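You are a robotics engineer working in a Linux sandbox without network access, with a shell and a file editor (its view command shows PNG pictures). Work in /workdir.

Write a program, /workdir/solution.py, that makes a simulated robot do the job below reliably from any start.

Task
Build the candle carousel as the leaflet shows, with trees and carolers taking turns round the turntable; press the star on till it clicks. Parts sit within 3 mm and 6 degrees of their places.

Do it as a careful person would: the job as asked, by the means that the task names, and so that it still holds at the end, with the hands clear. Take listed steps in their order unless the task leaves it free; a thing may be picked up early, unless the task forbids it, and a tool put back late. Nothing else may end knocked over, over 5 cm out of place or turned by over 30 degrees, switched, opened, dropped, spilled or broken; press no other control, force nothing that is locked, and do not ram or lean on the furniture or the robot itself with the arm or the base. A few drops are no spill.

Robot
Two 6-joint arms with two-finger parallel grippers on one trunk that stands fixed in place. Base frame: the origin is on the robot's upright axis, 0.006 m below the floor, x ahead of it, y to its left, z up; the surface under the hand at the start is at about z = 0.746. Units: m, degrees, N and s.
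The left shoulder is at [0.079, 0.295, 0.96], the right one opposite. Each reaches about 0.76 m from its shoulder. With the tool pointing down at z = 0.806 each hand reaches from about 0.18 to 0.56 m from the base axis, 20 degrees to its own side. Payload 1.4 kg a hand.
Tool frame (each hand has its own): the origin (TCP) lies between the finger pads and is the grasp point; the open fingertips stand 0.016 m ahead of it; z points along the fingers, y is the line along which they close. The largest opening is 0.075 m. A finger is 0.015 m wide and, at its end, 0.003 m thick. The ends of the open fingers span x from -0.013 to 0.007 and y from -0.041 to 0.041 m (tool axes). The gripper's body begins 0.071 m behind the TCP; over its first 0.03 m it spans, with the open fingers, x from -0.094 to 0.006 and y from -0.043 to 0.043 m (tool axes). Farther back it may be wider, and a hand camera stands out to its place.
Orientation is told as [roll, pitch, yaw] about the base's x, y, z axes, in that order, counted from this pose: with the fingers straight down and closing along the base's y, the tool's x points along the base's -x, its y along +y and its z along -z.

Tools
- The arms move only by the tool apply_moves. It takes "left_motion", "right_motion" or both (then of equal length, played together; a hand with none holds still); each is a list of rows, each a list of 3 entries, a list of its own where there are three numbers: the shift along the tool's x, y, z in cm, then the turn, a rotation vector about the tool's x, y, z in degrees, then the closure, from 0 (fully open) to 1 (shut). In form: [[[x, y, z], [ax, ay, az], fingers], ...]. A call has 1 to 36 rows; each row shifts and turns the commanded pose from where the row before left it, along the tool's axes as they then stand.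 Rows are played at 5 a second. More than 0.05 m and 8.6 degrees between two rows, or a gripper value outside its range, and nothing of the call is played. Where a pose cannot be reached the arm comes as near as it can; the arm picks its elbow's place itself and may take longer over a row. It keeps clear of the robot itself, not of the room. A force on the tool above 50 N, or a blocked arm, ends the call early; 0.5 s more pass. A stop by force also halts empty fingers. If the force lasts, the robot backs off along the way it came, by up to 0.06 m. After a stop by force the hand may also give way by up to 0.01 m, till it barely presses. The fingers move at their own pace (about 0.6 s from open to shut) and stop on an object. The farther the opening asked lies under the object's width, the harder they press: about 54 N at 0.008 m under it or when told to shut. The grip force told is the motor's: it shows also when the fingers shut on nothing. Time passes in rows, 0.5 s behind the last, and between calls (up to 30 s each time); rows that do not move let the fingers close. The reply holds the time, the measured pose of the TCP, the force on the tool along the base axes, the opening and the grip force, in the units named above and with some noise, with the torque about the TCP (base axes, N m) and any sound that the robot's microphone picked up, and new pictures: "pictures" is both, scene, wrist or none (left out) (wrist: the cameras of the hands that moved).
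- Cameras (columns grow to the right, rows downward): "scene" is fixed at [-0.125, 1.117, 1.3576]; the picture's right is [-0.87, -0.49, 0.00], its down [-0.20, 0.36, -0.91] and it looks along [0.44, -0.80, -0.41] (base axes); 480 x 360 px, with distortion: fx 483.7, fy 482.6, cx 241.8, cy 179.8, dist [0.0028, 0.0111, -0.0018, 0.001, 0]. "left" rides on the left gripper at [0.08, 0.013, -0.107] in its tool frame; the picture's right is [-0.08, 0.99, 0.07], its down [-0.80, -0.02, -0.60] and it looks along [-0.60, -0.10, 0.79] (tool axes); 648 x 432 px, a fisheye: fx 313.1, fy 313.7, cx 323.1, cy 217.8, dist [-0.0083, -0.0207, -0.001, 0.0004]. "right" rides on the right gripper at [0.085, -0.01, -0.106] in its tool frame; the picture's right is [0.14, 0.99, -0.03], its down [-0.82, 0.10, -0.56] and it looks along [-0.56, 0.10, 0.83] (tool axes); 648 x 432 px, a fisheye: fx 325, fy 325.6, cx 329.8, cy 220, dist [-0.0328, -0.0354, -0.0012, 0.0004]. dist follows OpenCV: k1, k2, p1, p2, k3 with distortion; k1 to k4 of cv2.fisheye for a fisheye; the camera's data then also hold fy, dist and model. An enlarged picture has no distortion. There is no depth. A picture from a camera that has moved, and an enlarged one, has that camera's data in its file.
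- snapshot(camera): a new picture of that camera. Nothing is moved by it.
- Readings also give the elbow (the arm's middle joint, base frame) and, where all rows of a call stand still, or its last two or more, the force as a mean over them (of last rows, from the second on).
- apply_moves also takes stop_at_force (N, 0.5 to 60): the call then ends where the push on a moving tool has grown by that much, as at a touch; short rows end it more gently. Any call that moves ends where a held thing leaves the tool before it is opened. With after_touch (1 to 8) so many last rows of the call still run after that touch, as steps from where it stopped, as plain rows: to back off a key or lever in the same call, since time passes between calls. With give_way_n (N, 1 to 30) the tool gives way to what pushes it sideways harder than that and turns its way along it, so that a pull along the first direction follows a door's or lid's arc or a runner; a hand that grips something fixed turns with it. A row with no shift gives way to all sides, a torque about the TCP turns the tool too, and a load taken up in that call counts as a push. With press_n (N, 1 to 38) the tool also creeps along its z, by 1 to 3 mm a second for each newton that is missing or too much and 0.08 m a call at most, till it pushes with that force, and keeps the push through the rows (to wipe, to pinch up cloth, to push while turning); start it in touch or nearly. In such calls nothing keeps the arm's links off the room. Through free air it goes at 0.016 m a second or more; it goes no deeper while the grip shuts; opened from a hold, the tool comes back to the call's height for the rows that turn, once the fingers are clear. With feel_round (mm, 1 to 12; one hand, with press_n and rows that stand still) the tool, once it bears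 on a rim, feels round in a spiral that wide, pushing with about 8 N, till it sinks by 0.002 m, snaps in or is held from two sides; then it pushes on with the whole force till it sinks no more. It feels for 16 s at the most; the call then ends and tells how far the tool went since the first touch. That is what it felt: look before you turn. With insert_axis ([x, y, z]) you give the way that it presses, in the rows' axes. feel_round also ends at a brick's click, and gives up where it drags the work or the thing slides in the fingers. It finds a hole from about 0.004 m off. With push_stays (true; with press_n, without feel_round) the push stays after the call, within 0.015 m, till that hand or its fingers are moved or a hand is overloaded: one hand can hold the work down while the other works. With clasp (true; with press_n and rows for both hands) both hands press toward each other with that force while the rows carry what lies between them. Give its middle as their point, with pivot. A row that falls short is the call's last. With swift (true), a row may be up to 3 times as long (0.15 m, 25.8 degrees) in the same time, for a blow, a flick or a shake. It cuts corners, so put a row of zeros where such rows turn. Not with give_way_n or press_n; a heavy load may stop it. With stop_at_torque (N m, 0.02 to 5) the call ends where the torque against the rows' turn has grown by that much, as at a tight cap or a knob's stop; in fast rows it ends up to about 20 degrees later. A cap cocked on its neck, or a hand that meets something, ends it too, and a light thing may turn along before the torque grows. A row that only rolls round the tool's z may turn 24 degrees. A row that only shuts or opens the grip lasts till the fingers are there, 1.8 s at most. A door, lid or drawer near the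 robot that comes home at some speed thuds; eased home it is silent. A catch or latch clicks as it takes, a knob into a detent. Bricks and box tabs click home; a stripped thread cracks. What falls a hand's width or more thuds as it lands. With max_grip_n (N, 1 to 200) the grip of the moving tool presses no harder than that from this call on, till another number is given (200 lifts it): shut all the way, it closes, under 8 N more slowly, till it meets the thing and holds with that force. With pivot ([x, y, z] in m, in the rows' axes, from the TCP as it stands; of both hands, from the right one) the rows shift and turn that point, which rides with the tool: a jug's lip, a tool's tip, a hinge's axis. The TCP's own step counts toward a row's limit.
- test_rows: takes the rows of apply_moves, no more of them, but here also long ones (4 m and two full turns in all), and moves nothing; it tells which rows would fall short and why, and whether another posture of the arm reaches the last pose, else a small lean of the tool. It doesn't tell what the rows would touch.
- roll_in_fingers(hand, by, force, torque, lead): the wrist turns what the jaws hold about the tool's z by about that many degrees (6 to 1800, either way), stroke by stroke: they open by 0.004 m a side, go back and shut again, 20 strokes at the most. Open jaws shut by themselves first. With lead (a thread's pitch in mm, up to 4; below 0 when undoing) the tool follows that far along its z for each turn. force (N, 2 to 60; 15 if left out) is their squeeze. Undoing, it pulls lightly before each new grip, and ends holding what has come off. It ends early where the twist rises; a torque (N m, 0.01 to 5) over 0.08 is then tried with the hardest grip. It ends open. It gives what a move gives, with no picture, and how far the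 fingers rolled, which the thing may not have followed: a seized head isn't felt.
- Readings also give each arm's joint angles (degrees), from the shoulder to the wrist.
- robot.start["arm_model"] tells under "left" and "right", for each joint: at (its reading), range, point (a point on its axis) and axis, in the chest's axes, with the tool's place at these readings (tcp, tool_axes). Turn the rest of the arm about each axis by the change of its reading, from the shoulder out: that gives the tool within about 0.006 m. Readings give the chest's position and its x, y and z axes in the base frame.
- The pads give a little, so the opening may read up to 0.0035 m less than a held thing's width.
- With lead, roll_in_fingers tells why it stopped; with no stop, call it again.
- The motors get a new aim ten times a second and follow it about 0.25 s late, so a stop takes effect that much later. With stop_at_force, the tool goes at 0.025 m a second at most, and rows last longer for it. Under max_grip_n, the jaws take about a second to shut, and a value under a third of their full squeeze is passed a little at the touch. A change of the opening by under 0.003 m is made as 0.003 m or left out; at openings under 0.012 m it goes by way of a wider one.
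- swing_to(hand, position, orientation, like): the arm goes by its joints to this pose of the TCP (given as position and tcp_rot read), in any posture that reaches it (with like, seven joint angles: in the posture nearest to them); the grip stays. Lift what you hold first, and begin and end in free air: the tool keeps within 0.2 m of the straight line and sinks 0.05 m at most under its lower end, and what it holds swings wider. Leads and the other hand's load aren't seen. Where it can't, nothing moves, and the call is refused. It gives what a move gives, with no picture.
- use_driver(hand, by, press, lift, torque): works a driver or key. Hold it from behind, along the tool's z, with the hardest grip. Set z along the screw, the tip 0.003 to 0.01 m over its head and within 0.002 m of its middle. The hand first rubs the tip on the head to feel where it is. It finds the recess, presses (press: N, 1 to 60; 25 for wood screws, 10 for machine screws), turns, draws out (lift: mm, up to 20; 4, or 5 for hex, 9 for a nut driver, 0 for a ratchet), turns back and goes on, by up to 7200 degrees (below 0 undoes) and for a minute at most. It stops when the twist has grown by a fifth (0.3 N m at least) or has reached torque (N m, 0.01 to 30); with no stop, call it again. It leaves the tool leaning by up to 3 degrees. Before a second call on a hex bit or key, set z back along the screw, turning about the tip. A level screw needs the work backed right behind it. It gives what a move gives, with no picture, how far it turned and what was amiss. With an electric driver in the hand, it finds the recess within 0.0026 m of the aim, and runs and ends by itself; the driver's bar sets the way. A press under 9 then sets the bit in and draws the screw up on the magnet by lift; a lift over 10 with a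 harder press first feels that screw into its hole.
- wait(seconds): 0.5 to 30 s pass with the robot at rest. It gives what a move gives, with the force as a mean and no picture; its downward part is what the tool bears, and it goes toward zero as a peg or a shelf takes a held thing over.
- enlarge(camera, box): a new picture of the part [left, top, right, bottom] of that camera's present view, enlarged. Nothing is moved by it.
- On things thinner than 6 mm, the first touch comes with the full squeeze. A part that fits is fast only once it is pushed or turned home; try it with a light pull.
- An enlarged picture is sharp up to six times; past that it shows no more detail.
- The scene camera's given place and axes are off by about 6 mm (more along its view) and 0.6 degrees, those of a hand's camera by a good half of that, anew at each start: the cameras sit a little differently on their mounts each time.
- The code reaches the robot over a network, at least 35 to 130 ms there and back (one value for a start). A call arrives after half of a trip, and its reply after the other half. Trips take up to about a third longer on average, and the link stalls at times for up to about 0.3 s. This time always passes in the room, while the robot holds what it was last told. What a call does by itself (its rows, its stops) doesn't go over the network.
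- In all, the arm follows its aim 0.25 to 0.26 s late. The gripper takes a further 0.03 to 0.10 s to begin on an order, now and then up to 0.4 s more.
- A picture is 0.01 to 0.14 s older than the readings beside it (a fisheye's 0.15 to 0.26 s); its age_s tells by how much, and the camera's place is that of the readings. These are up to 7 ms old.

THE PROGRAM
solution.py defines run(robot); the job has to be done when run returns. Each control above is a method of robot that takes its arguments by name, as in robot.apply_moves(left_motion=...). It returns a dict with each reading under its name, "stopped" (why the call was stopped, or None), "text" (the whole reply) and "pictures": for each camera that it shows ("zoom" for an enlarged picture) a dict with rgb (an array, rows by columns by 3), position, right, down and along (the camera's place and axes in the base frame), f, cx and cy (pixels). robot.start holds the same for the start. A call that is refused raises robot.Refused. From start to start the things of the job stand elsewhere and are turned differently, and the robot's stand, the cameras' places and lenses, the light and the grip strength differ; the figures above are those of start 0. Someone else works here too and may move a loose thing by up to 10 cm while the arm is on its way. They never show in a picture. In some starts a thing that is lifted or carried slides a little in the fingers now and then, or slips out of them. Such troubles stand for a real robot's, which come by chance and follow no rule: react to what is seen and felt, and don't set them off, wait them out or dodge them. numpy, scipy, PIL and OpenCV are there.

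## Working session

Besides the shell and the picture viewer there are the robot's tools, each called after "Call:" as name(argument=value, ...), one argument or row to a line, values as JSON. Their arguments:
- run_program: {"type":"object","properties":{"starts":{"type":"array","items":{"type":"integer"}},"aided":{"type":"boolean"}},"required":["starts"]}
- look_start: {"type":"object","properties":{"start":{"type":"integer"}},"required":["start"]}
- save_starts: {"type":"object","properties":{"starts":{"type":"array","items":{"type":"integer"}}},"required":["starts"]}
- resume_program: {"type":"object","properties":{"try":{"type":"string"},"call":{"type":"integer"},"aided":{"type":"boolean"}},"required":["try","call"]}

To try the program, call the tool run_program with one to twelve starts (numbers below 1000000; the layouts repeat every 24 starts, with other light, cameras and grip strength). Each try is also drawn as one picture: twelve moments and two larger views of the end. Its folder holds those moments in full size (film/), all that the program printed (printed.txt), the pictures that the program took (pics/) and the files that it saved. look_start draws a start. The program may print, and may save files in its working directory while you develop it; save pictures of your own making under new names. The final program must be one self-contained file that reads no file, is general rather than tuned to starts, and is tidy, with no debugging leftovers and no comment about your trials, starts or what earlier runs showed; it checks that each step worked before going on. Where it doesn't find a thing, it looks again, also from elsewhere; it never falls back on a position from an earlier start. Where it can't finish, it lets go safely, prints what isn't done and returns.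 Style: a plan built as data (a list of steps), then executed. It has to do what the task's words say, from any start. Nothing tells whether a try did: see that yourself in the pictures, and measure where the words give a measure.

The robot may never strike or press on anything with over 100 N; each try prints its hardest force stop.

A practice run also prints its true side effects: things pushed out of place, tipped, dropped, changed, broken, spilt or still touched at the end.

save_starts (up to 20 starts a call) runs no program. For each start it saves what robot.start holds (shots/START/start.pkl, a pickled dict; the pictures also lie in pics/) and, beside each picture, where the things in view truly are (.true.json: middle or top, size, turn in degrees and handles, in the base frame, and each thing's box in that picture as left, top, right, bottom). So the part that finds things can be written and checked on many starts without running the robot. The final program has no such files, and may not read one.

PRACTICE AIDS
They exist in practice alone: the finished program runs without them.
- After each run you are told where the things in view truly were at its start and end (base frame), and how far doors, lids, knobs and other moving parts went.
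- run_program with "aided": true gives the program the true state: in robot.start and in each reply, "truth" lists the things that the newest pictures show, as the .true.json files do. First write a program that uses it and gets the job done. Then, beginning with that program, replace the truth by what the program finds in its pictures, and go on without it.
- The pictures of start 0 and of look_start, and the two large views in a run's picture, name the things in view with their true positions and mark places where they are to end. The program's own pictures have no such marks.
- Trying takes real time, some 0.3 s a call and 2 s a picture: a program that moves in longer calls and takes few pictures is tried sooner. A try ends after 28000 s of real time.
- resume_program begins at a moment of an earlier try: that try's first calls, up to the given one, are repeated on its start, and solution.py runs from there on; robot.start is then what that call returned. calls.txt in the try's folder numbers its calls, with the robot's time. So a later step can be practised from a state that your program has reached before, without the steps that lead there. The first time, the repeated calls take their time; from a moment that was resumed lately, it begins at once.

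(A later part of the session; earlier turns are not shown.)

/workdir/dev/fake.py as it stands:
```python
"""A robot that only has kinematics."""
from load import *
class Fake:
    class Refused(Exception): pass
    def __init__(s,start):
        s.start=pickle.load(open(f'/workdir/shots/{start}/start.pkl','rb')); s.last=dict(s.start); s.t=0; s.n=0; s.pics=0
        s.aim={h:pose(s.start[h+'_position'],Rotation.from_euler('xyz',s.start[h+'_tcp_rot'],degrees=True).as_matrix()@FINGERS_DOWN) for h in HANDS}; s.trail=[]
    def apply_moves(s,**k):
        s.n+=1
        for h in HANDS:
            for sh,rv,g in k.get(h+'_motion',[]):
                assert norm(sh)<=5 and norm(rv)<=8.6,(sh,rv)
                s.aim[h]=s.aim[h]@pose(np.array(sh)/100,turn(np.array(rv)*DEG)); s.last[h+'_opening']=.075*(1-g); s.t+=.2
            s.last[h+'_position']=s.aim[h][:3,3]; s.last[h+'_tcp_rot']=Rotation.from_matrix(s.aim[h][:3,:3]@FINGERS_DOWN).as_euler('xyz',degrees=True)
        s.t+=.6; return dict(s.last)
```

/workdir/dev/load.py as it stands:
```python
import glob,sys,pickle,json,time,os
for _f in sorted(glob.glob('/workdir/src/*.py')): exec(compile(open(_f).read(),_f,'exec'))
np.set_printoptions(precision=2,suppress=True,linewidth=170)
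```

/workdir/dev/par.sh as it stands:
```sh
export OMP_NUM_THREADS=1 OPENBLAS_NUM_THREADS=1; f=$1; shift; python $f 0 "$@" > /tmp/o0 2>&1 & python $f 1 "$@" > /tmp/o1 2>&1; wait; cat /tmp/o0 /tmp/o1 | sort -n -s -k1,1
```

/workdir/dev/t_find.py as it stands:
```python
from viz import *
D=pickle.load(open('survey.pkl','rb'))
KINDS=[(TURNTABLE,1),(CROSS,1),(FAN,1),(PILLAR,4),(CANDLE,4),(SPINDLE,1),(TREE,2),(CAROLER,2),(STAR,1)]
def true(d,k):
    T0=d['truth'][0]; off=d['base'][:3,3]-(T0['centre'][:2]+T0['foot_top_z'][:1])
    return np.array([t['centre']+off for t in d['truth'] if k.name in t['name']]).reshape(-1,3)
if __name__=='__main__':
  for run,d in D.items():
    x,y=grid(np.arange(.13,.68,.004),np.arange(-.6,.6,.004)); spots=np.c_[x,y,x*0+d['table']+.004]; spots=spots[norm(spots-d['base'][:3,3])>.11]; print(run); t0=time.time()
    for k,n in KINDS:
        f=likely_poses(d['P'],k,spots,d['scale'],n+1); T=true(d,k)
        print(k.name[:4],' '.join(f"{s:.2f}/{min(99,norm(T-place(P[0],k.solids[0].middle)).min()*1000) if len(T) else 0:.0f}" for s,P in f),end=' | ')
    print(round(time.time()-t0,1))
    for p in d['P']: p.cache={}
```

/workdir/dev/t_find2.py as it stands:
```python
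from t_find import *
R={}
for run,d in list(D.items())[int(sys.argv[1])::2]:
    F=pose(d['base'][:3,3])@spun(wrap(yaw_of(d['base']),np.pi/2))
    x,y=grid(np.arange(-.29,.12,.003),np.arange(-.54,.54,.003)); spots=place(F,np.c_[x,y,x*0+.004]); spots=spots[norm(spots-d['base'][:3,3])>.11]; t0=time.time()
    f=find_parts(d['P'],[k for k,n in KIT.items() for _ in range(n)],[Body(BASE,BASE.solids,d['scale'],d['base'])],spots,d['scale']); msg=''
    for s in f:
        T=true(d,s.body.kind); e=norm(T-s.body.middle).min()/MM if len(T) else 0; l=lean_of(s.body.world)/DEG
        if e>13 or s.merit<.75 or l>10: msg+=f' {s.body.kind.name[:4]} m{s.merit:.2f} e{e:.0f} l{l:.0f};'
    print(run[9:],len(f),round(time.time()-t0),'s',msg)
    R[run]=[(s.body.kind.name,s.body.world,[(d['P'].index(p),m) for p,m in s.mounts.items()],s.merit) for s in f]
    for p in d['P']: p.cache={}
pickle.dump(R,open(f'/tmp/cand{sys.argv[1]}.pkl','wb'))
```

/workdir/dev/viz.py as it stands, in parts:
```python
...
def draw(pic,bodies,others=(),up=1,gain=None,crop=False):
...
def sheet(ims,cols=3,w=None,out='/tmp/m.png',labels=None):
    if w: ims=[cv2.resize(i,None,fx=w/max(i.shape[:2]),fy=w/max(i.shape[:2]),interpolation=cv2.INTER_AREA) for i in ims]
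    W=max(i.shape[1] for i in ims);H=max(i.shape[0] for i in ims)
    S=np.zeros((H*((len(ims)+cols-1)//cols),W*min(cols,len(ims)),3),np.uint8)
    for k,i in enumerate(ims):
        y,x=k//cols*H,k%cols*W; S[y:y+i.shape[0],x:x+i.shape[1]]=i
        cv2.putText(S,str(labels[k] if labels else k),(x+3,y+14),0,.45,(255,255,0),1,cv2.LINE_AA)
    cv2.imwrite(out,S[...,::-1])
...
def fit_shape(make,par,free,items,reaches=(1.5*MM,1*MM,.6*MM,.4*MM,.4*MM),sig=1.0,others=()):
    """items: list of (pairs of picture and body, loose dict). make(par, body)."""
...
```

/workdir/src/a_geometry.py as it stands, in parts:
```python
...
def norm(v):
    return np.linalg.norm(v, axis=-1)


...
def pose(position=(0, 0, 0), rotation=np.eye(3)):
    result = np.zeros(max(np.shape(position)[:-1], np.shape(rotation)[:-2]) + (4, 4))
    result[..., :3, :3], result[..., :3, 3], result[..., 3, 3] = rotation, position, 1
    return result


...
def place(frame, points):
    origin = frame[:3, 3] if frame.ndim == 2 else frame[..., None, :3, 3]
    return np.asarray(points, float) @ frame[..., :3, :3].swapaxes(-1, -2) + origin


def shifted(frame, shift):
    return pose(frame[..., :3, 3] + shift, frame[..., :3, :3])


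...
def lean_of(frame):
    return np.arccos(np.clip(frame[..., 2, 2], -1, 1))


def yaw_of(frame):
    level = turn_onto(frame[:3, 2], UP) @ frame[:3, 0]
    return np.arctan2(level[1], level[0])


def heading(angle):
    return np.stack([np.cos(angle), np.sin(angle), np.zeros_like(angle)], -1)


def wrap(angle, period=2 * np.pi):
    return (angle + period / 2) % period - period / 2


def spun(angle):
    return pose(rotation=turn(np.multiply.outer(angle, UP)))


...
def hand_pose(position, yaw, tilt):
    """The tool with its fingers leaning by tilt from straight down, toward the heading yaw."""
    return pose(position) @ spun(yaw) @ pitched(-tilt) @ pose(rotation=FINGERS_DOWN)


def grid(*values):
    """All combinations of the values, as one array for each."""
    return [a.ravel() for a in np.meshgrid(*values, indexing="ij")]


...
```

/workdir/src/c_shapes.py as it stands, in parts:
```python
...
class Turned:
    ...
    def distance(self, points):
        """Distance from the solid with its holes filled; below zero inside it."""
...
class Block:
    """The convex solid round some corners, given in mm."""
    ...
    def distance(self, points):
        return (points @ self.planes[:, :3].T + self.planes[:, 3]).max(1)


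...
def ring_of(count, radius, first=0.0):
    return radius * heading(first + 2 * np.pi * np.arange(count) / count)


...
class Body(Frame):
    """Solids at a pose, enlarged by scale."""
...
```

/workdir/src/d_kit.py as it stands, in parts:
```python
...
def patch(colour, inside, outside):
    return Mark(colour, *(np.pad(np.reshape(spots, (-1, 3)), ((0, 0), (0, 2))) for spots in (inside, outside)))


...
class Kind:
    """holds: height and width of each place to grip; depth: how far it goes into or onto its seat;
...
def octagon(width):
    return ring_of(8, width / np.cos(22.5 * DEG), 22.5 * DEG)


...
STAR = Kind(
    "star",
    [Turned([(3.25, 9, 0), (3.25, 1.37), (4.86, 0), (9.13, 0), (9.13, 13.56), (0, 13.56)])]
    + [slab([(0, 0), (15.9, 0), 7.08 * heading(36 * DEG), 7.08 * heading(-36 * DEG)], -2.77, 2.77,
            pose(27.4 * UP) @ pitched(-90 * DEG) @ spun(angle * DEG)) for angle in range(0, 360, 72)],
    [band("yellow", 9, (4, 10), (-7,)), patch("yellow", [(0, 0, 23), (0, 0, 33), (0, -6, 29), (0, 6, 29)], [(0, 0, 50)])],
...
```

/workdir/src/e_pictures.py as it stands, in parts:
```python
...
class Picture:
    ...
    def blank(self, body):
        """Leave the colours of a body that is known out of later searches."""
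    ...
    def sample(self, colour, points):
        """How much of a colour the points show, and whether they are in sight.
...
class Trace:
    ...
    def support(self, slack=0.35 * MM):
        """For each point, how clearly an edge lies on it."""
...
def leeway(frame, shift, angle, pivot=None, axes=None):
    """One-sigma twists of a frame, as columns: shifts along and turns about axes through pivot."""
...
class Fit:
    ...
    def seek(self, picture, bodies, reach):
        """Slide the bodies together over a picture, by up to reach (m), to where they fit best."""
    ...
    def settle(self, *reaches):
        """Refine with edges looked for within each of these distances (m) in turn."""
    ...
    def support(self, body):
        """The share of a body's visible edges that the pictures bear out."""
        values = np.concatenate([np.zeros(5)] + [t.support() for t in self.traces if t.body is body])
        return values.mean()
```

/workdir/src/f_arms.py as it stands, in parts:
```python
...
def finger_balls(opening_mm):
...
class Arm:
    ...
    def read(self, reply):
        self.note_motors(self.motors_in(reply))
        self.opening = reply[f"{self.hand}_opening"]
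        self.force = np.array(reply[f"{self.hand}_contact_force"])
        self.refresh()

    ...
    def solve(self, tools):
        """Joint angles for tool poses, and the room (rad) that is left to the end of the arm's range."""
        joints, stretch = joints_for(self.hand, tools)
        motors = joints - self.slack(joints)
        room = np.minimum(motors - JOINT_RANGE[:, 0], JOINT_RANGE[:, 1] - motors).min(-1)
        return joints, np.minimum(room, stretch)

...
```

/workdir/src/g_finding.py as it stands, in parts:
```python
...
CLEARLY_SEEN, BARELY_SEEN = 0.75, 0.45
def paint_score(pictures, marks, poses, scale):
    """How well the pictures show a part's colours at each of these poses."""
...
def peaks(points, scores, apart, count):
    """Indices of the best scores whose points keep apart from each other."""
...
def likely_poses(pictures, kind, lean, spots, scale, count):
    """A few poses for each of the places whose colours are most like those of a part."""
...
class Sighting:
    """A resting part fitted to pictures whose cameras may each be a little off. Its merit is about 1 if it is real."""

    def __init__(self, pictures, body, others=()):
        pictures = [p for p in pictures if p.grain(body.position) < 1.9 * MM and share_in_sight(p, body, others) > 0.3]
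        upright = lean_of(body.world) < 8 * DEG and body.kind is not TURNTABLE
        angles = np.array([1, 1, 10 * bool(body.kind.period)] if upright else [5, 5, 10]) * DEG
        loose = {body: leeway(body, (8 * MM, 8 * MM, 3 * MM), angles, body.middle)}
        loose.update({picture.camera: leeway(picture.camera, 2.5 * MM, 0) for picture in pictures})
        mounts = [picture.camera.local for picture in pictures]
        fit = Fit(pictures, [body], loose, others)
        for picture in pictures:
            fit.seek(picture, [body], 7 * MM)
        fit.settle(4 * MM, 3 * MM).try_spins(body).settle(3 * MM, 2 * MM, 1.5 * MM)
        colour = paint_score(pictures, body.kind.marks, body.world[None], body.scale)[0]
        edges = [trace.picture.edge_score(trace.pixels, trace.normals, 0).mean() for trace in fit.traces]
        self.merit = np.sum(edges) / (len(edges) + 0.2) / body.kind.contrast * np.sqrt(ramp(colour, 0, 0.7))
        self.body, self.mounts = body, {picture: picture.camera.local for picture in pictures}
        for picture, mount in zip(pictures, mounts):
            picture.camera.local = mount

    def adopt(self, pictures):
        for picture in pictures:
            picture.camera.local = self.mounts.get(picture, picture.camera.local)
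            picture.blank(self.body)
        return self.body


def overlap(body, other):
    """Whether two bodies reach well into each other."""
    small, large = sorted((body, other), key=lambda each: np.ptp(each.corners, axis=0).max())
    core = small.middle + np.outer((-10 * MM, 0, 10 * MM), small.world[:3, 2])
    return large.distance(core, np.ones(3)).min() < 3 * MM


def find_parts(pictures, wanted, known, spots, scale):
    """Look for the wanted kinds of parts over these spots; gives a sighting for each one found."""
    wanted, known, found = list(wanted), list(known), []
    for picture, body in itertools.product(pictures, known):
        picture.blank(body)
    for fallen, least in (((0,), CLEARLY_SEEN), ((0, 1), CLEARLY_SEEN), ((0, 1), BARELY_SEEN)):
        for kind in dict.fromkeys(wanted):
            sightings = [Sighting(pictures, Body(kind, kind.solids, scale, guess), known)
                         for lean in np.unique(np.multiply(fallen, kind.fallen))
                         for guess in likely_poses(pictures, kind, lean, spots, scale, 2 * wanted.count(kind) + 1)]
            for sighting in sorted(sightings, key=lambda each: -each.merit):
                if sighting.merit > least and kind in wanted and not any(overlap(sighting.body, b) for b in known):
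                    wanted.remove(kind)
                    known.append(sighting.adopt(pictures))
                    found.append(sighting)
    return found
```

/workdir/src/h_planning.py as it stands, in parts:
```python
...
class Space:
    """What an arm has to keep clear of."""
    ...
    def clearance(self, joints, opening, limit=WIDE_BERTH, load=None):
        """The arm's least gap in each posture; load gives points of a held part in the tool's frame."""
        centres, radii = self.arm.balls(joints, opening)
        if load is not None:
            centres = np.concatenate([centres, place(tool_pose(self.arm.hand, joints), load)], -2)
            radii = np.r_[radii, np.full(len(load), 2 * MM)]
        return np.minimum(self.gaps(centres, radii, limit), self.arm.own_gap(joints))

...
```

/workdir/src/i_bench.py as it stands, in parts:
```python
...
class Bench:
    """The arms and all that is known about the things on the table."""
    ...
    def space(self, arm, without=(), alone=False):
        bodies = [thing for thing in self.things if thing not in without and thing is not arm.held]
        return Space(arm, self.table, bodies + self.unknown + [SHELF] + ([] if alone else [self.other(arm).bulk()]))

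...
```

View /tmp/m.png

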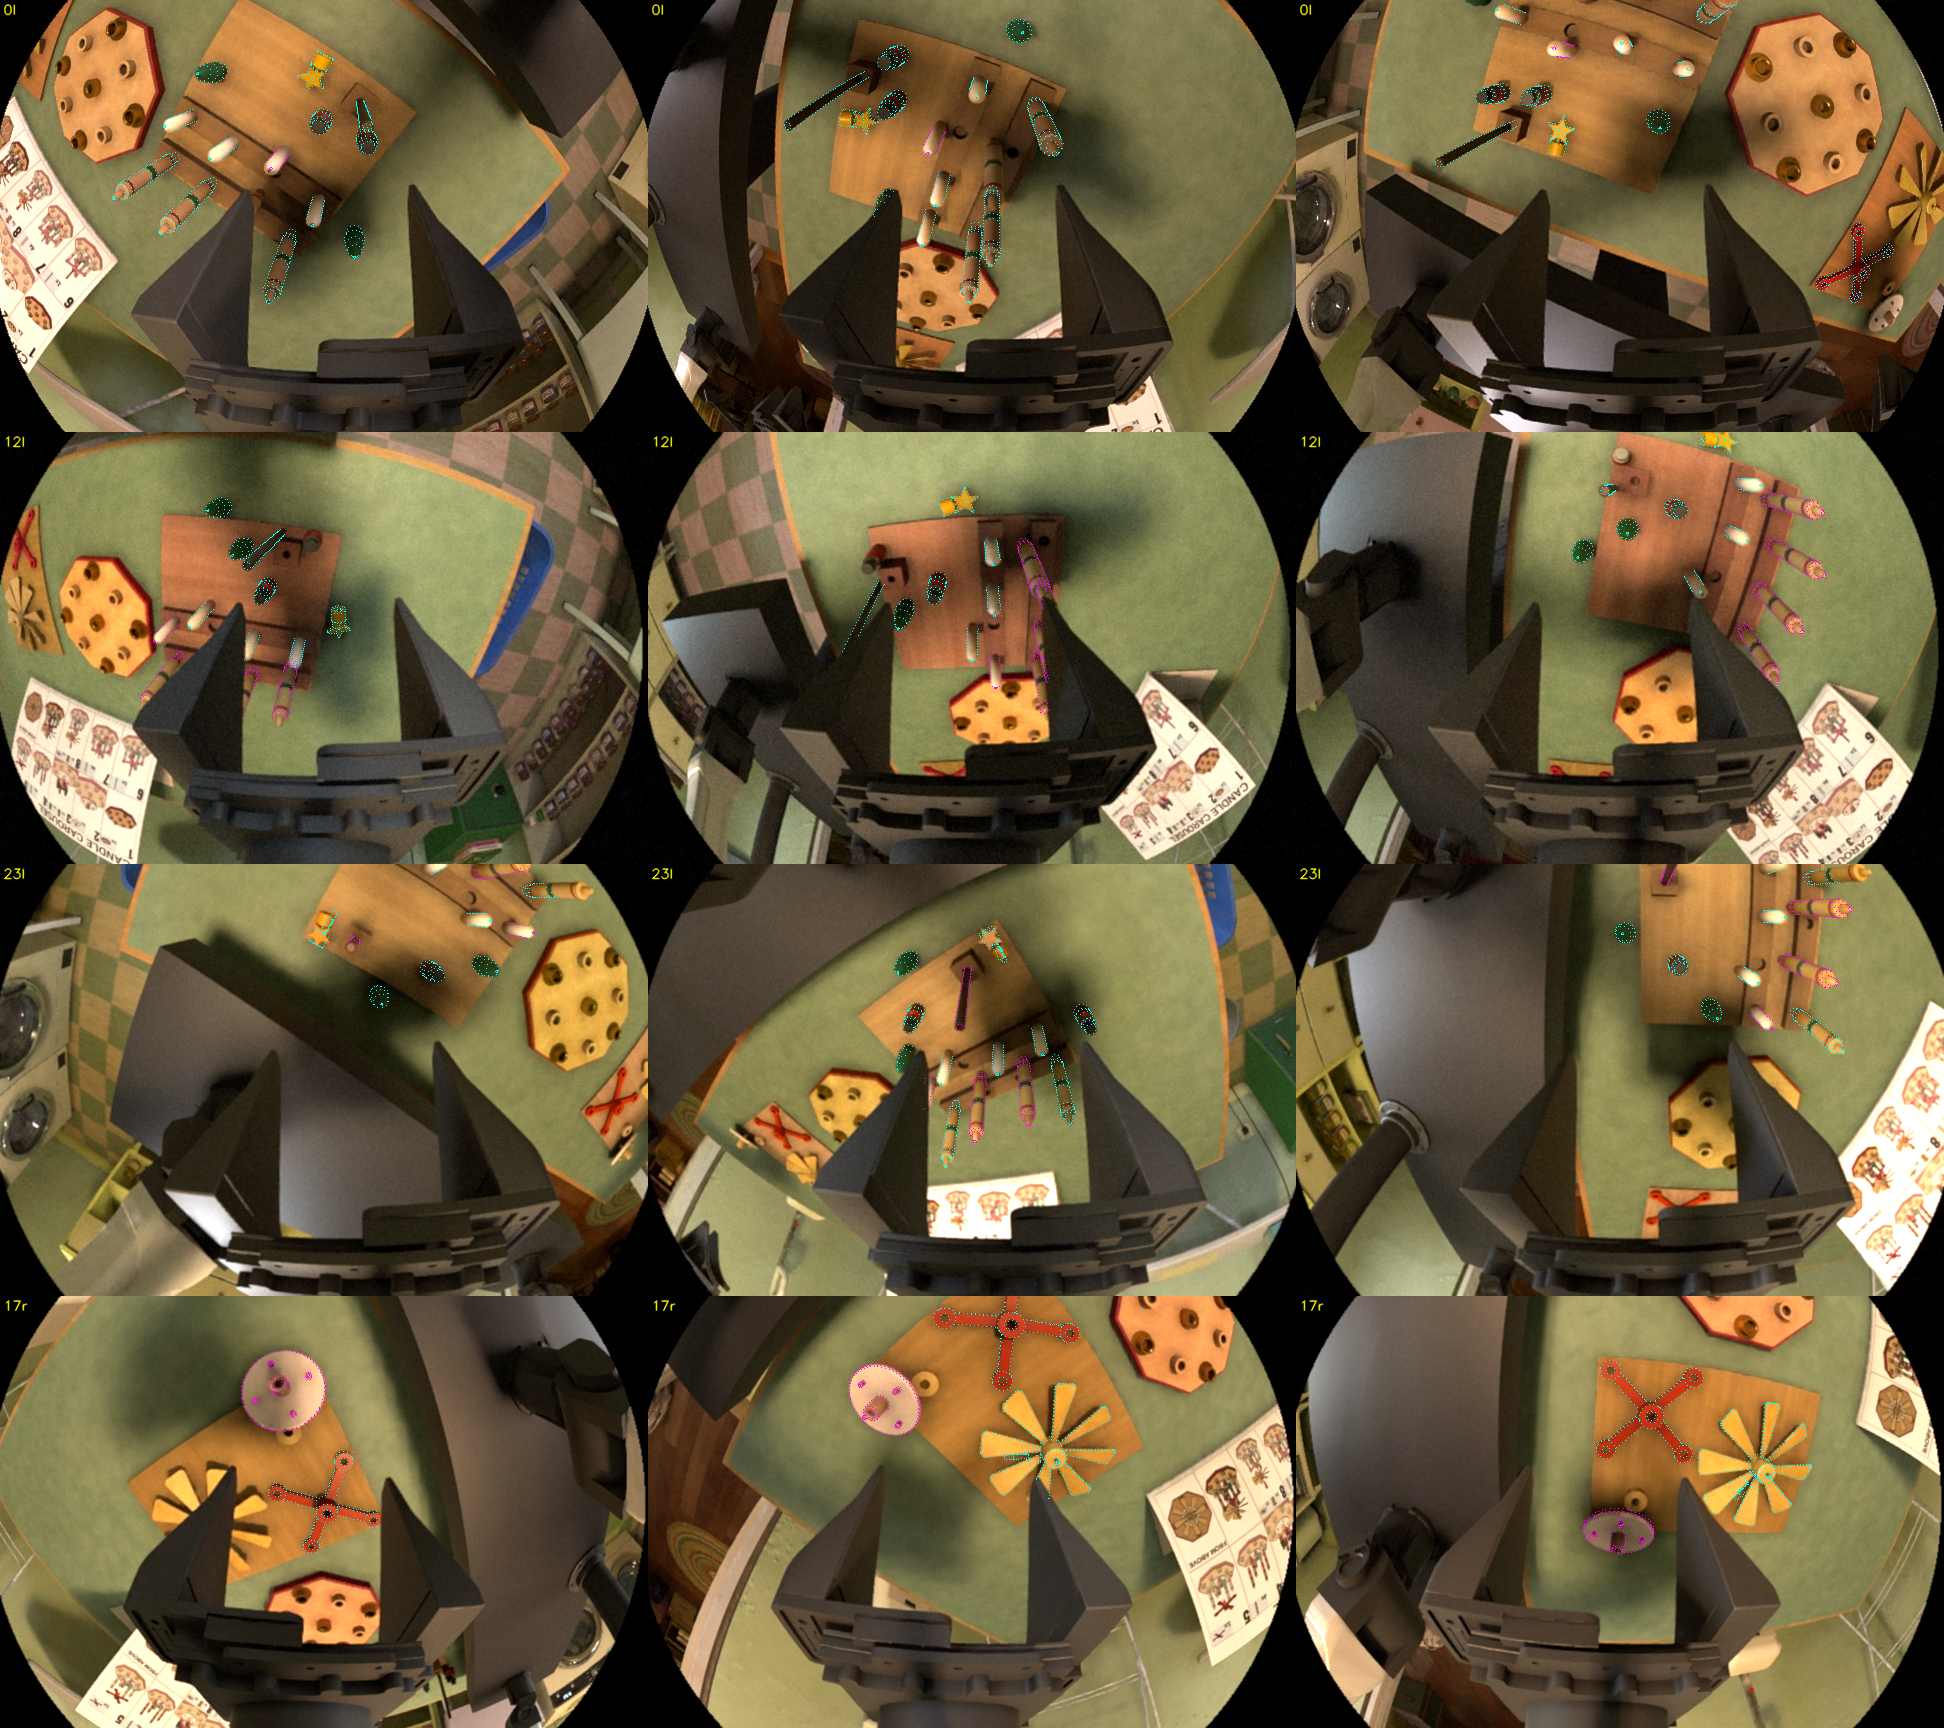

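```bash
cd /workdir/dev && cat > v8.py <<'E'
from t_find import *
R={**pickle.load(open('/tmp/cand0.pkl','rb')),**pickle.load(open('/tmp/cand1.pkl','rb'))}
for run,l in R.items():
    d=D[run]
    for k,n in KIT.items():
        M=[Body(k,k.solids,d['scale'],W).middle for nm,W,*_ in l if nm==k.name]
        if len(M)<n and not len(true(d,k)): print(run,k.name)
        for c in true(d,k):
            if not M or norm(np.array(M)-c).min()>.022:
                b=Body(k,k.solids,d['scale']); b.world=pose(c-b.middle); W=b.world; s=Sighting(d['P'],b)
                print(run,k.name,'merit at truth',round(s.merit,2),len(s.mounts),'colour',[paint_score([p],k.marks,W[None],d['scale'])[0].round(2).item() for p in d['P']])
E
python v8.py
```

```text
011_start0 pillar merit at truth 0.26 2 colour [0.16, 0.0, 0.0, 0.1, 0.06, 0.04]
011_start2 turntable merit at truth 0.9 3 colour [0.41, 0.4, 0.43, 0.0, 0.4, 0.0]
011_start4 pillar merit at truth 0.29 3 colour [0.0, 0.0, 0.13, 0.0, 0.0, 0.19]
011_start9 caroler merit at truth 0.86 3 colour [0.0, 0.0, 0.0, 0.0, -0.09, 0.01]
011_start1 candle merit at truth 0.8 3 colour [-0.15, 0.0, 0.0, 0.34, 0.15, 0.38]
011_start1 spindle merit at truth 0.34 3 colour [0.2, 0.0, 0.0, 0.24, 0.05, -0.03]
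011_start1 caroler merit at truth 0.37 3 colour [0.35, 0.0, 0.0, -0.11, 0.12, 0.0]
011_start3 pillar merit at truth 0.53 3 colour [0.0, 0.0, 0.0, 0.31, 0.03, -0.07]
011_start5 pillar merit at truth 0.51 4 colour [0.0, 0.0, -0.03, 0.02, 0.03, 0.28]
014_start12 caroler merit at truth 0.7 3 colour [0.26, 0.36, 0.02, 0.0, 0.0, 0.0]
```

```bash
cd /workdir/dev && cat > f_rack.py <<'E'
from t_find import *
R={**pickle.load(open('/tmp/cand0.pkl','rb')),**pickle.load(open('/tmp/cand1.pkl','rb'))}
def make(p,b=None):
    S=[box((p['x0'],p['x1']),(-p['w'],p['w']),(0,6)),box((-p['a'],p['a']),(-p['l'],p['l']),(6,p['h'])),box((p['c']-p['b'],p['c']+p['b']),(-p['l2'],p['l2']),(6,p['h2'])),
       box((p['bx']-p['s'],p['bx']+p['s']),(p['by']-p['s'],p['by']+p['s']),(6,p['bh']))]
    return S
par=dict(x0=-200,x1=20,w=118,a=14,l=110,h=18,c=-60,b=14,l2=110,h2=18,bx=-175,by=57,s=15,bh=37)
items=[];ims=[]
for run in ['014_start20','014_start21','014_start13','014_start22','014_start23','014_start16','014_start18','014_start14','011_start10','011_start6','011_start11']:
    d=D[run]; Pp=np.array([W[:3,3] for n,W,*_ in R[run] if n=='pillar']); Pc=np.array([W[:3,3] for n,W,*_ in R[run] if n=='candle'])
    for p in d['P']:
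        if p.hand!='left': continue
        b=Body(None,make(par),d['scale']); tr=[]
        for yaw in np.arange(-30,31,2)*DEG:
            c=(Pp.mean(0)+Pc.mean(0))/2+heading(yaw)*.03; b.world=pose((*c[:2],d['table']))@spun(yaw)
            f=Fit([p],[b],{b:leeway(b,(.02,.02,0),0)}).seek(p,[b],25*MM); tr.append((f.score,b.world))
        b.world=max(tr,key=lambda t:t[0])[1]; lo={b:leeway(b,(8*MM,8*MM,3*MM),(1*DEG,1*DEG,3*DEG))}
        f=Fit([p],[b],lo).settle(6*MM,4*MM,3*MM)
        if f.support(b)>.25: items.append(([(p,b)],lo))
print(len(items))
par=fit_shape(make,par,list(par),items,(5*MM,4*MM,3*MM,3*MM,2*MM,2*MM,2*MM,2*MM),sig=5)
sheet([draw(p,[b],up=2,crop=True) for [(p,b)],_ in items[::3]][:8],cols=4,w=480)
print([round(Fit([p],[b],lo).settle(2*MM).support(b),2).item() for [(p,b)],lo in items])
E
python f_rack.py
```

```text
33
x0=-203.01?,x1=19.15?,w=114.59?,a=14.49,l=109.67?,h=19.37?,c=-60.30?,b=13.78,l2=110.08?,h2=17.43?,bx=-176.05?,by=57.88?,s=13.87,bh=35.04?
[0.78, 0.6, 0.64, 0.74, 0.75, 0.56, 0.73, 0.71, 0.65, 0.71, 0.7, 0.65, 0.67, 0.77, 0.67, 0.73, 0.67, 0.66, 0.75, 0.75, 0.61, 0.73, 0.62, 0.73, 0.74, 0.61, 0.65, 0.6, 0.73, 0.75, 0.65, 0.71, 0.55]
```

View /tmp/m.png

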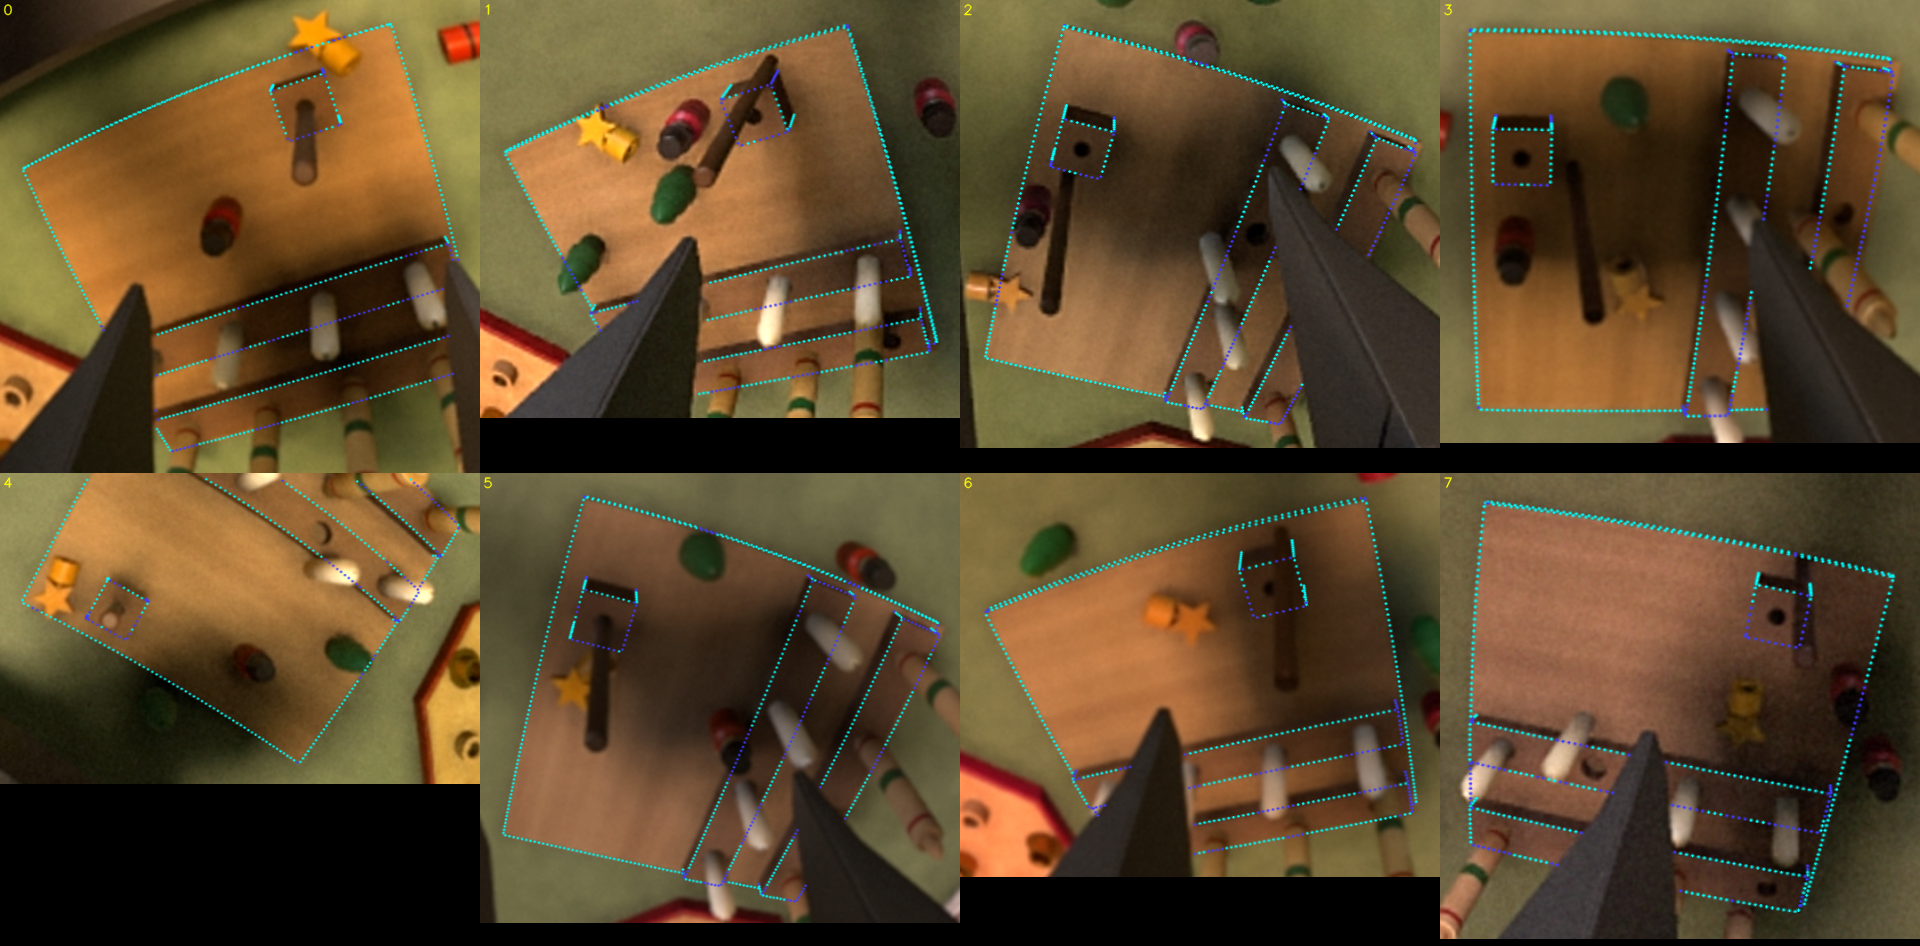

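```bash
cd /workdir && python - <<'E'
s=open('src/d_kit.py').read()
s=s.replace('KIT = {','''RACK = Kind(
    "rack",
    [box((-111, 111), (-114.5, 114.5), (0, 6)), box((78, 106), (-110, 110), (6, 18.5)),
     box((18, 46), (-110, 110), (6, 18)), box((-98, -70), (44, 72), (6, 35.5))],
    [patch("wood", np.c_[tuple(grid((-98, -35, 35, 98), (-100, -35, 35, 100), (6,)))],
           np.concatenate([ring_of(4, 125 / np.cos(angle), angle) for angle in (-0.65, -0.25, 0.25, 0.65)]))],
    holds=[], fallen=0, contrast=0.4)
KIT = {''')
open('src/d_kit.py','w').write(s)
s=open('src/g_finding.py').read()
s=s.replace('''    def __init__(self, pictures, body, others=()):
        pictures = [p''','''    def __init__(self, pictures, body, others=(), reach=7 * MM):
        pictures = [p''').replace("fit.seek(picture, [body], 7 * MM)","fit.seek(picture, [body], reach)").replace("fit.settle(4 * MM, 3 * MM).try_spins","fit.settle(0.55 * reach, 0.4 * reach).try_spins")
s=s.replace("10 * bool(body.kind.period)]","10 * (len(body.solids) > 1)]")
s=s.replace("leeway(picture.camera, 2.5 * MM, 0) for picture","leeway(picture.camera, 0.2 * reach, reach / 1.5) for picture")
s=s.replace('''    def adopt(self, pictures):
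        for picture in pictures:
            picture.camera.local = self.mounts.get(picture, picture.camera.local)
            picture.blank(self.body)
        return self.body
''','''    def adopt(self):
        for picture, mount in self.mounts.items():
            picture.camera.local = mount
        return self.body


def find_rack(pictures, spots, scale):
    poses = (pose(spots[::11])[:, None] @ spun(np.arange(-36, 37, 4) * DEG)).reshape(-1, 4, 4)
    scores = paint_score(pictures, RACK.marks, poses, scale)
    guesses = poses[peaks(place(poses, [(0.1, 0.1, 0), (-0.1, -0.1, 0)]).reshape(-1, 6), scores, 0.02, 5)]
    best = max((Sighting(pictures, Body(RACK, RACK.solids, scale, guess), reach=16 * MM) for guess in guesses),
               key=lambda each: each.merit)
    return best.adopt() if best.merit > BARELY_SEEN else None
''')
a=s.index('def find_parts')
s=s[:a]+'''def find_parts(pictures, wanted, known, spots, scale):
    """Look for the wanted kinds of parts over these spots; gives a sighting for each one found."""
    wanted, parts, found = list(wanted), [body for body in known if body.kind is not RACK], []
    for picture, body in itertools.product(pictures, parts):
        picture.blank(body)
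    singly = [pictures] + [[picture] for picture in pictures]
    for groups, fallen, least in (([pictures], (0,), CLEARLY_SEEN), ([pictures], (0, 1), CLEARLY_SEEN),
                                  (singly, (0, 1), BARELY_SEEN)):
        for kind in dict.fromkeys(wanted):
            guesses = [guess for group in groups for lean in np.unique(np.multiply(fallen, kind.fallen)) for guess
                       in likely_poses(group, kind, lean, spots, scale, wanted.count(kind) + 2 * (group is pictures))]
            sightings = [Sighting(pictures, Body(kind, kind.solids, scale, guess), known + parts) for guess in guesses]
            for sighting in sorted(sightings, key=lambda each: -each.merit):
                if sighting.merit > least and kind in wanted and not any(overlap(sighting.body, b) for b in parts):
                    wanted.remove(kind)
                    parts.append(sighting.adopt())
                    found.append(sighting)
                    for picture in pictures:
                        picture.blank(sighting.body)
    return found
'''
open('src/g_finding.py','w').write(s)
s=open('dev/t_find2.py').read()
s=s.replace("    f=find_parts(","    rack=find_rack(d['P'],spots-[0,0,.004],d['scale']); tr=time.time()-t0\n    f=find_parts(").replace("d['base'])],spots","d['base']),rack],spots").replace("or l>10","or l>30 and s.body.kind is not STAR").replace("'s',msg","'s',round(tr),msg").replace("    for p in d['P']: p.cache","    R[run].append(('rack',rack.world,[],1))\n    for p in d['P']: p.cache")
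open('dev/t_find2.py','w').write(s)
E
cd dev; sh par.sh t_find2.py; python v8.py
```

```text
0 16 12 s 3 
1 16 19 s 3  spin m0.78 e188 l92; cand m0.90 e14 l0; cand m0.73 e3 l0;
2 17 22 s 3 
3 16 23 s 3  pill m0.73 e7 l0; cand m0.67 e5 l0; caro m0.58 e7 l0;
4 16 20 s 3  tree m1.15 e5 l96; tree m0.73 e9 l0;
5 16 19 s 3 
6 17 13 s 3 
8 17 25 s 3  pill m0.64 e5 l0; pill m0.60 e3 l0; spin m0.72 e626 l91;
9 16 14 s 3  turn m0.82 e15 l19;
10 17 13 s 3 
11 16 24 s 3 
12 16 28 s 3  pill m0.68 e3 l1; pill m0.61 e2 l1; pill m0.50 e1 l0; cand m0.59 e2 l0; tree m0.67 e5 l0; caro m0.71 e4 l0;
13 17 15 s 3  star m0.63 e0 l103;
14 17 12 s 3 
15 17 12 s 3  turn m1.09 e19 l1; spin m0.77 e14 l1; caro m1.11 e16 l0; caro m1.00 e14 l1;
16 17 11 s 3  tree m0.91 e14 l0;
17 17 33 s 3  spin m0.95 e13 l1; tree m1.08 e14 l0; caro m0.89 e14 l1; caro m0.86 e14 l0; turn m0.75 e19 l22; pill m0.72 e12 l1; pill m0.55 e10 l1; cand m0.62 e12 l0; tree m0.65 e9 l0;
18 17 30 s 3  caro m0.76 e13 l88; turn m0.64 e13 l19; tree m0.67 e8 l1; caro m0.62 e12 l0;
19 17 16 s 3  pill m0.68 e3 l0;
20 16 17 s 3  tree m0.87 e8 l96; caro m1.04 e9 l88;
21 17 12 s 3 
22 17 13 s 3  caro m0.87 e6 l89;
23 17 28 s 3  caro m0.99 e21 l0; turn m0.58 e15 l23; pill m0.70 e11 l0; pill m0.66 e9 l0;
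011_start0 pillar merit at truth 0.25 2 colour [0.16, 0.0, 0.0, -0.05, 0.06, 0.04]
011_start4 pillar merit at truth 0.29 3 colour [0.0, 0.0, 0.13, 0.0, 0.0, 0.22]
011_start9 caroler merit at truth 0.84 3 colour [0.0, 0.0, 0.0, 0.0, -0.09, 0.01]
011_start11 fan
011_start1 spindle merit at truth 0.32 3 colour [0.2, 0.0, 0.0, 0.24, 0.05, -0.03]
011_start1 caroler merit at truth 0.39 3 colour [0.35, 0.0, 0.0, -0.11, 0.12, 0.0]
011_start3 pillar merit at truth 0.51 3 colour [0.0, 0.0, 0.0, 0.31, 0.03, -0.07]
011_start5 pillar merit at truth 0.4 4 colour [0.0, 0.0, -0.03, 0.02, 0.03, 0.17]
011_start8 spindle merit at truth 0.51 3 colour [0.38, 0.0, 0.0, 0.42, 0.23, -0.08]
014_start12 pillar merit at truth 0.68 3 colour [0.24, 0.03, 0.32, 0.0, 0.0, 0.0]
014_start20 pillar merit at truth 0.73 2 colour [0.25, 0.13, 0.0, 0.0, 0.0, 0.0]
```

```bash
cd /workdir && cat >> src/h_planning.py <<'E'


# ---------------------------------------------------------------- grips

SPINS = np.arange(0, 360, 15) * DEG
STAND_OFF = 75 * MM
FINGER_ROOM = 11 * MM


class Grips:
    """The ways to hold a kind of part: for each style and each spin round its axis, the tool's pose in its frame."""

    def __init__(self, kind, scale):
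        hold, reach, tilt = grid(range(len(kind.holds)), (5 * MM, 11.5 * MM), np.arange(-96, 97, 8) * DEG)
        heights, widths = (np.array(kind.holds) * MM * scale)[hold].T
        tools = hand_pose(np.outer(heights, UP), 0.0, tilt) @ pose(np.outer(reach, -UP) + (MM, 0, 0))
        self.kind, self.tools, self.width = kind, spun(SPINS) @ tools[:, None], widths.max()
        self.body = Body(kind, kind.solids, scale)
        balls = np.r_[finger_balls(round(self.width / MM) + 6), HAND_BALLS + (0, 0, 0, 5 * MM)]
        own_gaps = Space(None, -1, [self.body]).gaps(place(self.tools, balls[:, :3]), balls[:, 3])
        self.costs = (0.2 * hold + 60 * reach + 0.4 * tilt ** 2)[:, None] + np.where(own_gaps > MM, 0, np.inf)

    def costs_at(self, space, frame, lift, allowed=True):
        """What it costs to come to each grip of the part at a pose, and to lift it from there."""
        lying = lean_of(frame) > 45 * DEG
        tools = shifted(frame, 3.5 * MM * UP * lying) @ self.tools
        stations = [tools @ pose(-UP * share * STAND_OFF) for share in (0, 1, 0.2, 0.45, 0.7)]
        stations += [shifted(tools, share * lift * UP) for share in (0.4, 1)]
        joints, room = space.arm.solve(np.array(stations))
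        gaps = np.where((room.min(0) > 0.03) & np.isfinite(self.costs) & allowed, 15 * MM, 0)
        for posture, spare in zip(joints, np.array([0, 6, 0, 1, 3, 0, 2]) * MM):
            still = gaps > 0
            if still.any():
                clear = space.clearance(posture[still], self.width + FINGER_ROOM, 15 * MM + spare)
                gaps[still] = np.minimum(gaps[still], clear - spare)
        costs = (5 * MM / (gaps + MM)) ** 2 + 0.08 / np.maximum(room.min(0), 0.01)
        return np.where(gaps > 0, costs + 0.3 * joints[0, ..., 4] ** 2 + 0.05 * joints[0, ..., 5] ** 2, np.inf)

    def alike(self):
        """For each spin, the spins that look the same."""
        step = max(1, round(self.kind.period / SPINS[1]))
        return (np.arange(len(SPINS))[:, None] + np.arange(0, len(SPINS), step)) % len(SPINS)
E
cd dev && cat > t_plan.py <<'E'
from t_find import *
from fake import Fake
R={**pickle.load(open('/tmp/cand0.pkl','rb')),**pickle.load(open('/tmp/cand1.pkl','rb'))}
pickle.dump(R,open('cand.pkl','wb'))
K={k.name:k for k in list(KIT)+[RACK]}
STEPS=[[(TURNTABLE,18*UP)],[((CAROLER,TREE)[i%2],p+36*UP) for i,p in enumerate(PEGS)],[(PILLAR,p+17*UP) for p in SOCKETS],[(CROSS,131.5*UP)],[(SPINDLE,40*UP)],[(CANDLE,p+17.8*UP) for p in CUPS],[(FAN,182*UP)],[(STAR,214*UP)]]
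for run,d in list(D.items())[int(sys.argv[1])::2]:
    B=Bench(Fake(int(run[9:]))); B.table,B.scale=d['table'],d['scale']; B.base=Body(BASE,BASE.solids,B.scale,d['base'])
    for a,(e,m) in zip(B.arms,d['arms']): a.errors,a.mount=e,m
    F=pose(d['base'][:3,3])@spun(wrap(yaw_of(d['base']),np.pi/2))
    B.unknown=[Body(None,[Block([(x,y,z) for y in (-340,340) for x,z in ((135,0),(600,0),(190,300),(600,300))])],local=F)]
    loose=[Body(K[n],K[n].solids,B.scale,W) for n,W,*_ in R[run]]; B.things=[B.base]+loose; t0=time.time()
    msg=f"{run[9:]} d={norm((F[:3,3]-SHOULDER['left'])[:2]):.2f},{norm((F[:3,3]-SHOULDER['right'])[:2]):.2f}"
    for seats in STEPS:
        for k,at in sorted(seats,key=lambda s:-norm(place(F,s[1]*MM)-SHOULDER['left'])):
            G=Grips(k,B.scale); W=F@pose(at*MM*B.scale); best=(np.inf,None); why=''
            al=G.alike() if k is not STAR else Grips(FAN,1).alike()
            for a in B.arms:
                q=G.costs_at(B.space(a,alone=True),W,.135 if k is SPINDLE else .035)[:,al].min(2)
                why+=a.hand[0].upper()*int(np.isfinite(q.min()))
                for b in [b for b in loose if b.kind is k]:
                    p=G.costs_at(B.space(a,[b],alone=True),b.world,.04,np.isfinite(q)); c=p+q+G.costs
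                    if c.min()<best[0]: i=np.unravel_index(c.argmin(),c.shape); best=(c.min(),b,a.hand[0],np.arange(-96,97,8)[i[0]%25])
            if best[1] is None:
                msg+=f' {k.name[:3]}:XX{why}'; c=[b for b in loose if b.kind is k]
                if not c: msg+='?'; continue
                b=c[0]
            else: msg+=f' {k.name[:2]}{best[2].upper()}{best[3]}/{best[0]:.0f}'; b=best[1]
            loose.remove(b); b.world=W
    print(msg,round(time.time()-t0))
E
sh par.sh t_plan.py
```

```text
0 d=0.52,0.52 tuR16/1 caL48/5 trR24/2 trL24/1 caL-24/2 piL40/1 piL32/1 piL24/1 pil:XXLR? crR24/1 spR56/1 can:XX caR40/1 caL32/1 caL32/1 faR40/1 stL88/4 4
1 d=0.46,0.55 tuR24/1 caL8/2 trL8/1 trL-8/2 car:XXLR? piL24/1 piL24/1 piL24/1 piL24/1 crL32/1 spi:XXLR caL16/2 caR56/1 caL-16/1 caL-24/1 faR40/1 stL88/5 4
2 d=0.51,0.53 tuR24/1 trL24/1 caL24/2 caL0/3 trL-8/2 piL32/1 piL24/1 piL24/1 piL24/1 crR32/1 spR56/1 caR40/1 caL24/4 caL40/1 caL40/1 faR40/1 stR-56/5 4
3 d=0.48,0.46 tuR16/1 trL16/2 caR24/2 caL0/2 trL-8/2 piL32/1 piL24/1 piL16/1 pil:XXLR? crL32/1 spR48/1 caR40/1 caL24/2 caL-16/1 caL-16/1 faR24/1 sta:XXLR 4
4 d=0.65,0.55 tuR24/1 caR40/2 tre:XXLR trL48/3 caL40/2 piR48/1 piL56/1 piL48/1 pil:XXLR? crR32/1 spR56/1 can:XX caR48/1 caL48/1 caL40/1 faR40/1 stL88/9 3
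5 d=0.50,0.52 tuR24/1 caL16/2 trR24/1 trL0/2 caR40/2 piL32/1 piL24/1 piL24/1 pil:XXLR? crR24/1 spL40/1 caL24/3 caR48/1 caL-16/1 caL40/1 faR32/1 sta:XXLR 4
6 d=0.49,0.58 tuR32/2 caL32/2 trL16/2 trL24/2 caL0/3 piL32/1 piL24/1 piL24/1 piL24/1 crL32/1 spL40/1 caL24/3 caR56/1 caL40/1 caL40/1 faR48/1 stL88/8 4
8 d=0.47,0.45 tuR8/1 trL16/1 caL16/2 caL16/2 trL-8/2 piL32/1 piL24/1 piL24/1 piL24/1 crR16/1 spi:XXLR caR40/1 caL16/2 caL24/1 caL-16/1 faR24/1 stL88/9 4
9 d=0.59,0.60 tuR40/1 caR48/2 trR40/2 trL32/2 car:XXLR? piL56/1 piL40/1 piL40/1 piL32/1 crR40/2 spR64/1 can:XX caR48/1 caL32/1 caL40/1 faR48/1 stL88/5 3
10 d=0.56,0.66 tuL48/1 caL40/2 trL32/2 trL40/4 caL24/2 piL48/1 piL40/1 piL32/1 piL24/1 crL40/1 spL48/1 can:XX caR64/4 caL40/1 caL40/1 faR56/2 stR88/15 3
11 d=0.57,0.46 tuR16/1 caL40/2 trR40/2 trL32/2 caR48/3 piR40/1 piL40/1 piL32/1 piL24/1 crL40/1 spR48/1 caR24/3 caR40/1 caL40/1 caL40/1 fan:XXLR? stL-72/4 4
12 d=0.41,0.57 tuL40/1 caL8/2 trL0/1 trL-8/2 caL-32/2 piL24/1 piL24/1 piL24/1 pil:XXLR? crL16/1 spL32/1 caL24/3 caL-16/1 caL-16/1 caL32/1 faL40/1 stL88/5 4
13 d=0.56,0.52 tuR24/1 caR48/2 trL32/2 trL32/2 caL24/2 piL48/1 piL40/1 piL32/1 piL32/1 crR24/1 spL48/1 can:XX caR48/1 caL40/1 caL40/1 faR32/1 stR88/4 4
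14 d=0.54,0.48 tuR8/1 trR24/1 caL24/2 caL24/2 trL32/2 piR40/1 piL32/1 piL32/1 piL24/1 crR16/1 spR48/1 caR40/1 can:XXR caR40/1 caL40/1 faR24/1 stL88/6 4
15 d=0.59,0.51 tuR16/1 caL48/2 trR32/2 trL40/2 caL32/2 piR48/1 piL48/1 piL40/1 piL32/1 crR24/1 spL56/1 can:XXR caR40/1 caL40/1 caL40/1 faR32/1 sta:XXLR 3
16 d=0.58,0.58 tuR40/1 caL40/3 trR40/2 trL32/2 caL48/2 piL48/1 piL40/1 piL40/1 piL24/1 crR48/1 spR64/1 can:XX caR48/1 caL32/1 caL40/1 faR48/1 sta:XXLR 3
17 d=0.43,0.43 tuR0/1 car:XXLR trL0/2 trR-8/2 caL-24/4 piL24/1 piL16/1 piL8/1 piL16/1 crL24/1 spR48/1 caL16/2 caR40/1 caL-16/1 caL24/1 faR16/1 stR80/4 4
18 d=0.61,0.53 tuR24/1 caL48/2 trR32/1 trL40/2 caL-48/5 piR56/1 piL48/1 piL40/1 piL40/1 crR32/1 spR64/1 can:XX caR48/1 caL48/1 caL40/1 faR40/1 stL88/5 3
19 d=0.52,0.58 tuR32/2 caL40/2 trR40/2 trL32/2 caL-8/3 piL40/1 piL32/1 piL32/1 piL24/1 crL40/1 spL40/1 can:XX caR48/1 caL32/1 caL40/1 faR48/1 stL88/4 3
20 d=0.41,0.51 tuR16/1 caL8/2 trL-8/1 trL64/8 caL56/3 piL24/1 piL24/1 piL24/1 pil:XXLR? crL16/1 spL32/1 caL24/2 caR48/1 caL-16/1 caL-16/1 faR32/1 sta:XXLR 4
21 d=0.64,0.45 tuR8/1 caR40/2 trR24/2 trR24/2 caL40/2 piR32/1 piR40/1 piL48/1 piL40/1 crR16/1 spR40/1 caR16/2 caR40/1 caL48/1 caL40/1 faR24/1 stL80/6 4
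22 d=0.49,0.46 tuR8/1 caR40/2 trR48/2 trL0/2 car:XXLR piL32/1 piL24/1 piL24/1 piL24/1 crR16/1 spL40/1 caR24/3 caR40/1 caL32/1 caL32/1 faR32/1 stR24/2 4
23 d=0.43,0.47 tuR24/1 trL8/1 caL0/1 caL0/2 trL-16/2 piL24/1 piL16/1 piL24/1 piL32/1 crR24/1 spL24/1 caR40/1 caL16/1 caL-24/1 caL-16/1 faR32/1 sta:XXLR 4
```

```bash
cd /workdir/dev && cat > t_room.py <<'E'
from t_find import *
R=pickle.load(open('cand.pkl','rb'));K={k.name:k for k in list(KIT)+[RACK]}
ims=[];L=[]
for run,d in D.items():
    F=pose(d['base'][:3,3])@spun(wrap(yaw_of(d['base']),np.pi/2)); s=d['scale']
    X,Y=np.arange(.14,-.36,-.003),np.arange(.54,-.54,-.003); x,y=grid(X,Y); spots=place(F,np.c_[x,y,0*x])
    amount,seen=np.sum([np.array(p.sample('bare',spots))*(norm(spots-p.camera.position)<.6) for p in d['P']],0)
    bare=(amount>.35*seen+.1); base=Body(BASE,BASE.solids,s,d['base'])
    for n,W,*_ in R[run]: bare&=Body(K[n],K[n].solids,s,W).distance(spots+.012*UP,np.full(len(spots),.02))>(.007 if n=='rack' else .014)
    bare|=base.distance(spots+.005*UP,np.full(len(spots),.02))<.006
    m=cv2.medianBlur(bare.reshape(len(X),len(Y)).astype(np.uint8),3)
    ker=np.zeros((85,85),np.uint8); cv2.fillConvexPoly(ker,np.rint(42+octagon(103.25*s+1)[:,:2]/3).astype(np.int32),1)
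    ok=cv2.erode(m,ker,borderValue=0).ravel()>0
    dl,dr=(norm((spots-SHOULDER[h])[:,:2]) for h in HANDS); c=np.maximum(np.minimum(dl,dr),.43)+.5*np.maximum(dl,.47)+.05*norm(spots-F[:3,3])+9*~ok; i=c.argmin()
    im=np.stack([m*90]*3,-1); im[ok.reshape(m.shape)]=(0,200,0); r,cc=divmod(i,len(Y)); cv2.polylines(im,[np.rint(octagon(103*s)[:,:2]/3+[cc,r]).astype(np.int32)],True,(255,0,0))
    ims.append(im); L.append(f"{run[9:]} {dl[i]:.2f} {dr[i]:.2f} m{norm(spots[i]-F[:3,3]):.2f}")
    for p in d['P']: p.cache={}
sheet(ims,cols=5,labels=L)
E
python t_room.py
```

```text
(no output)
```

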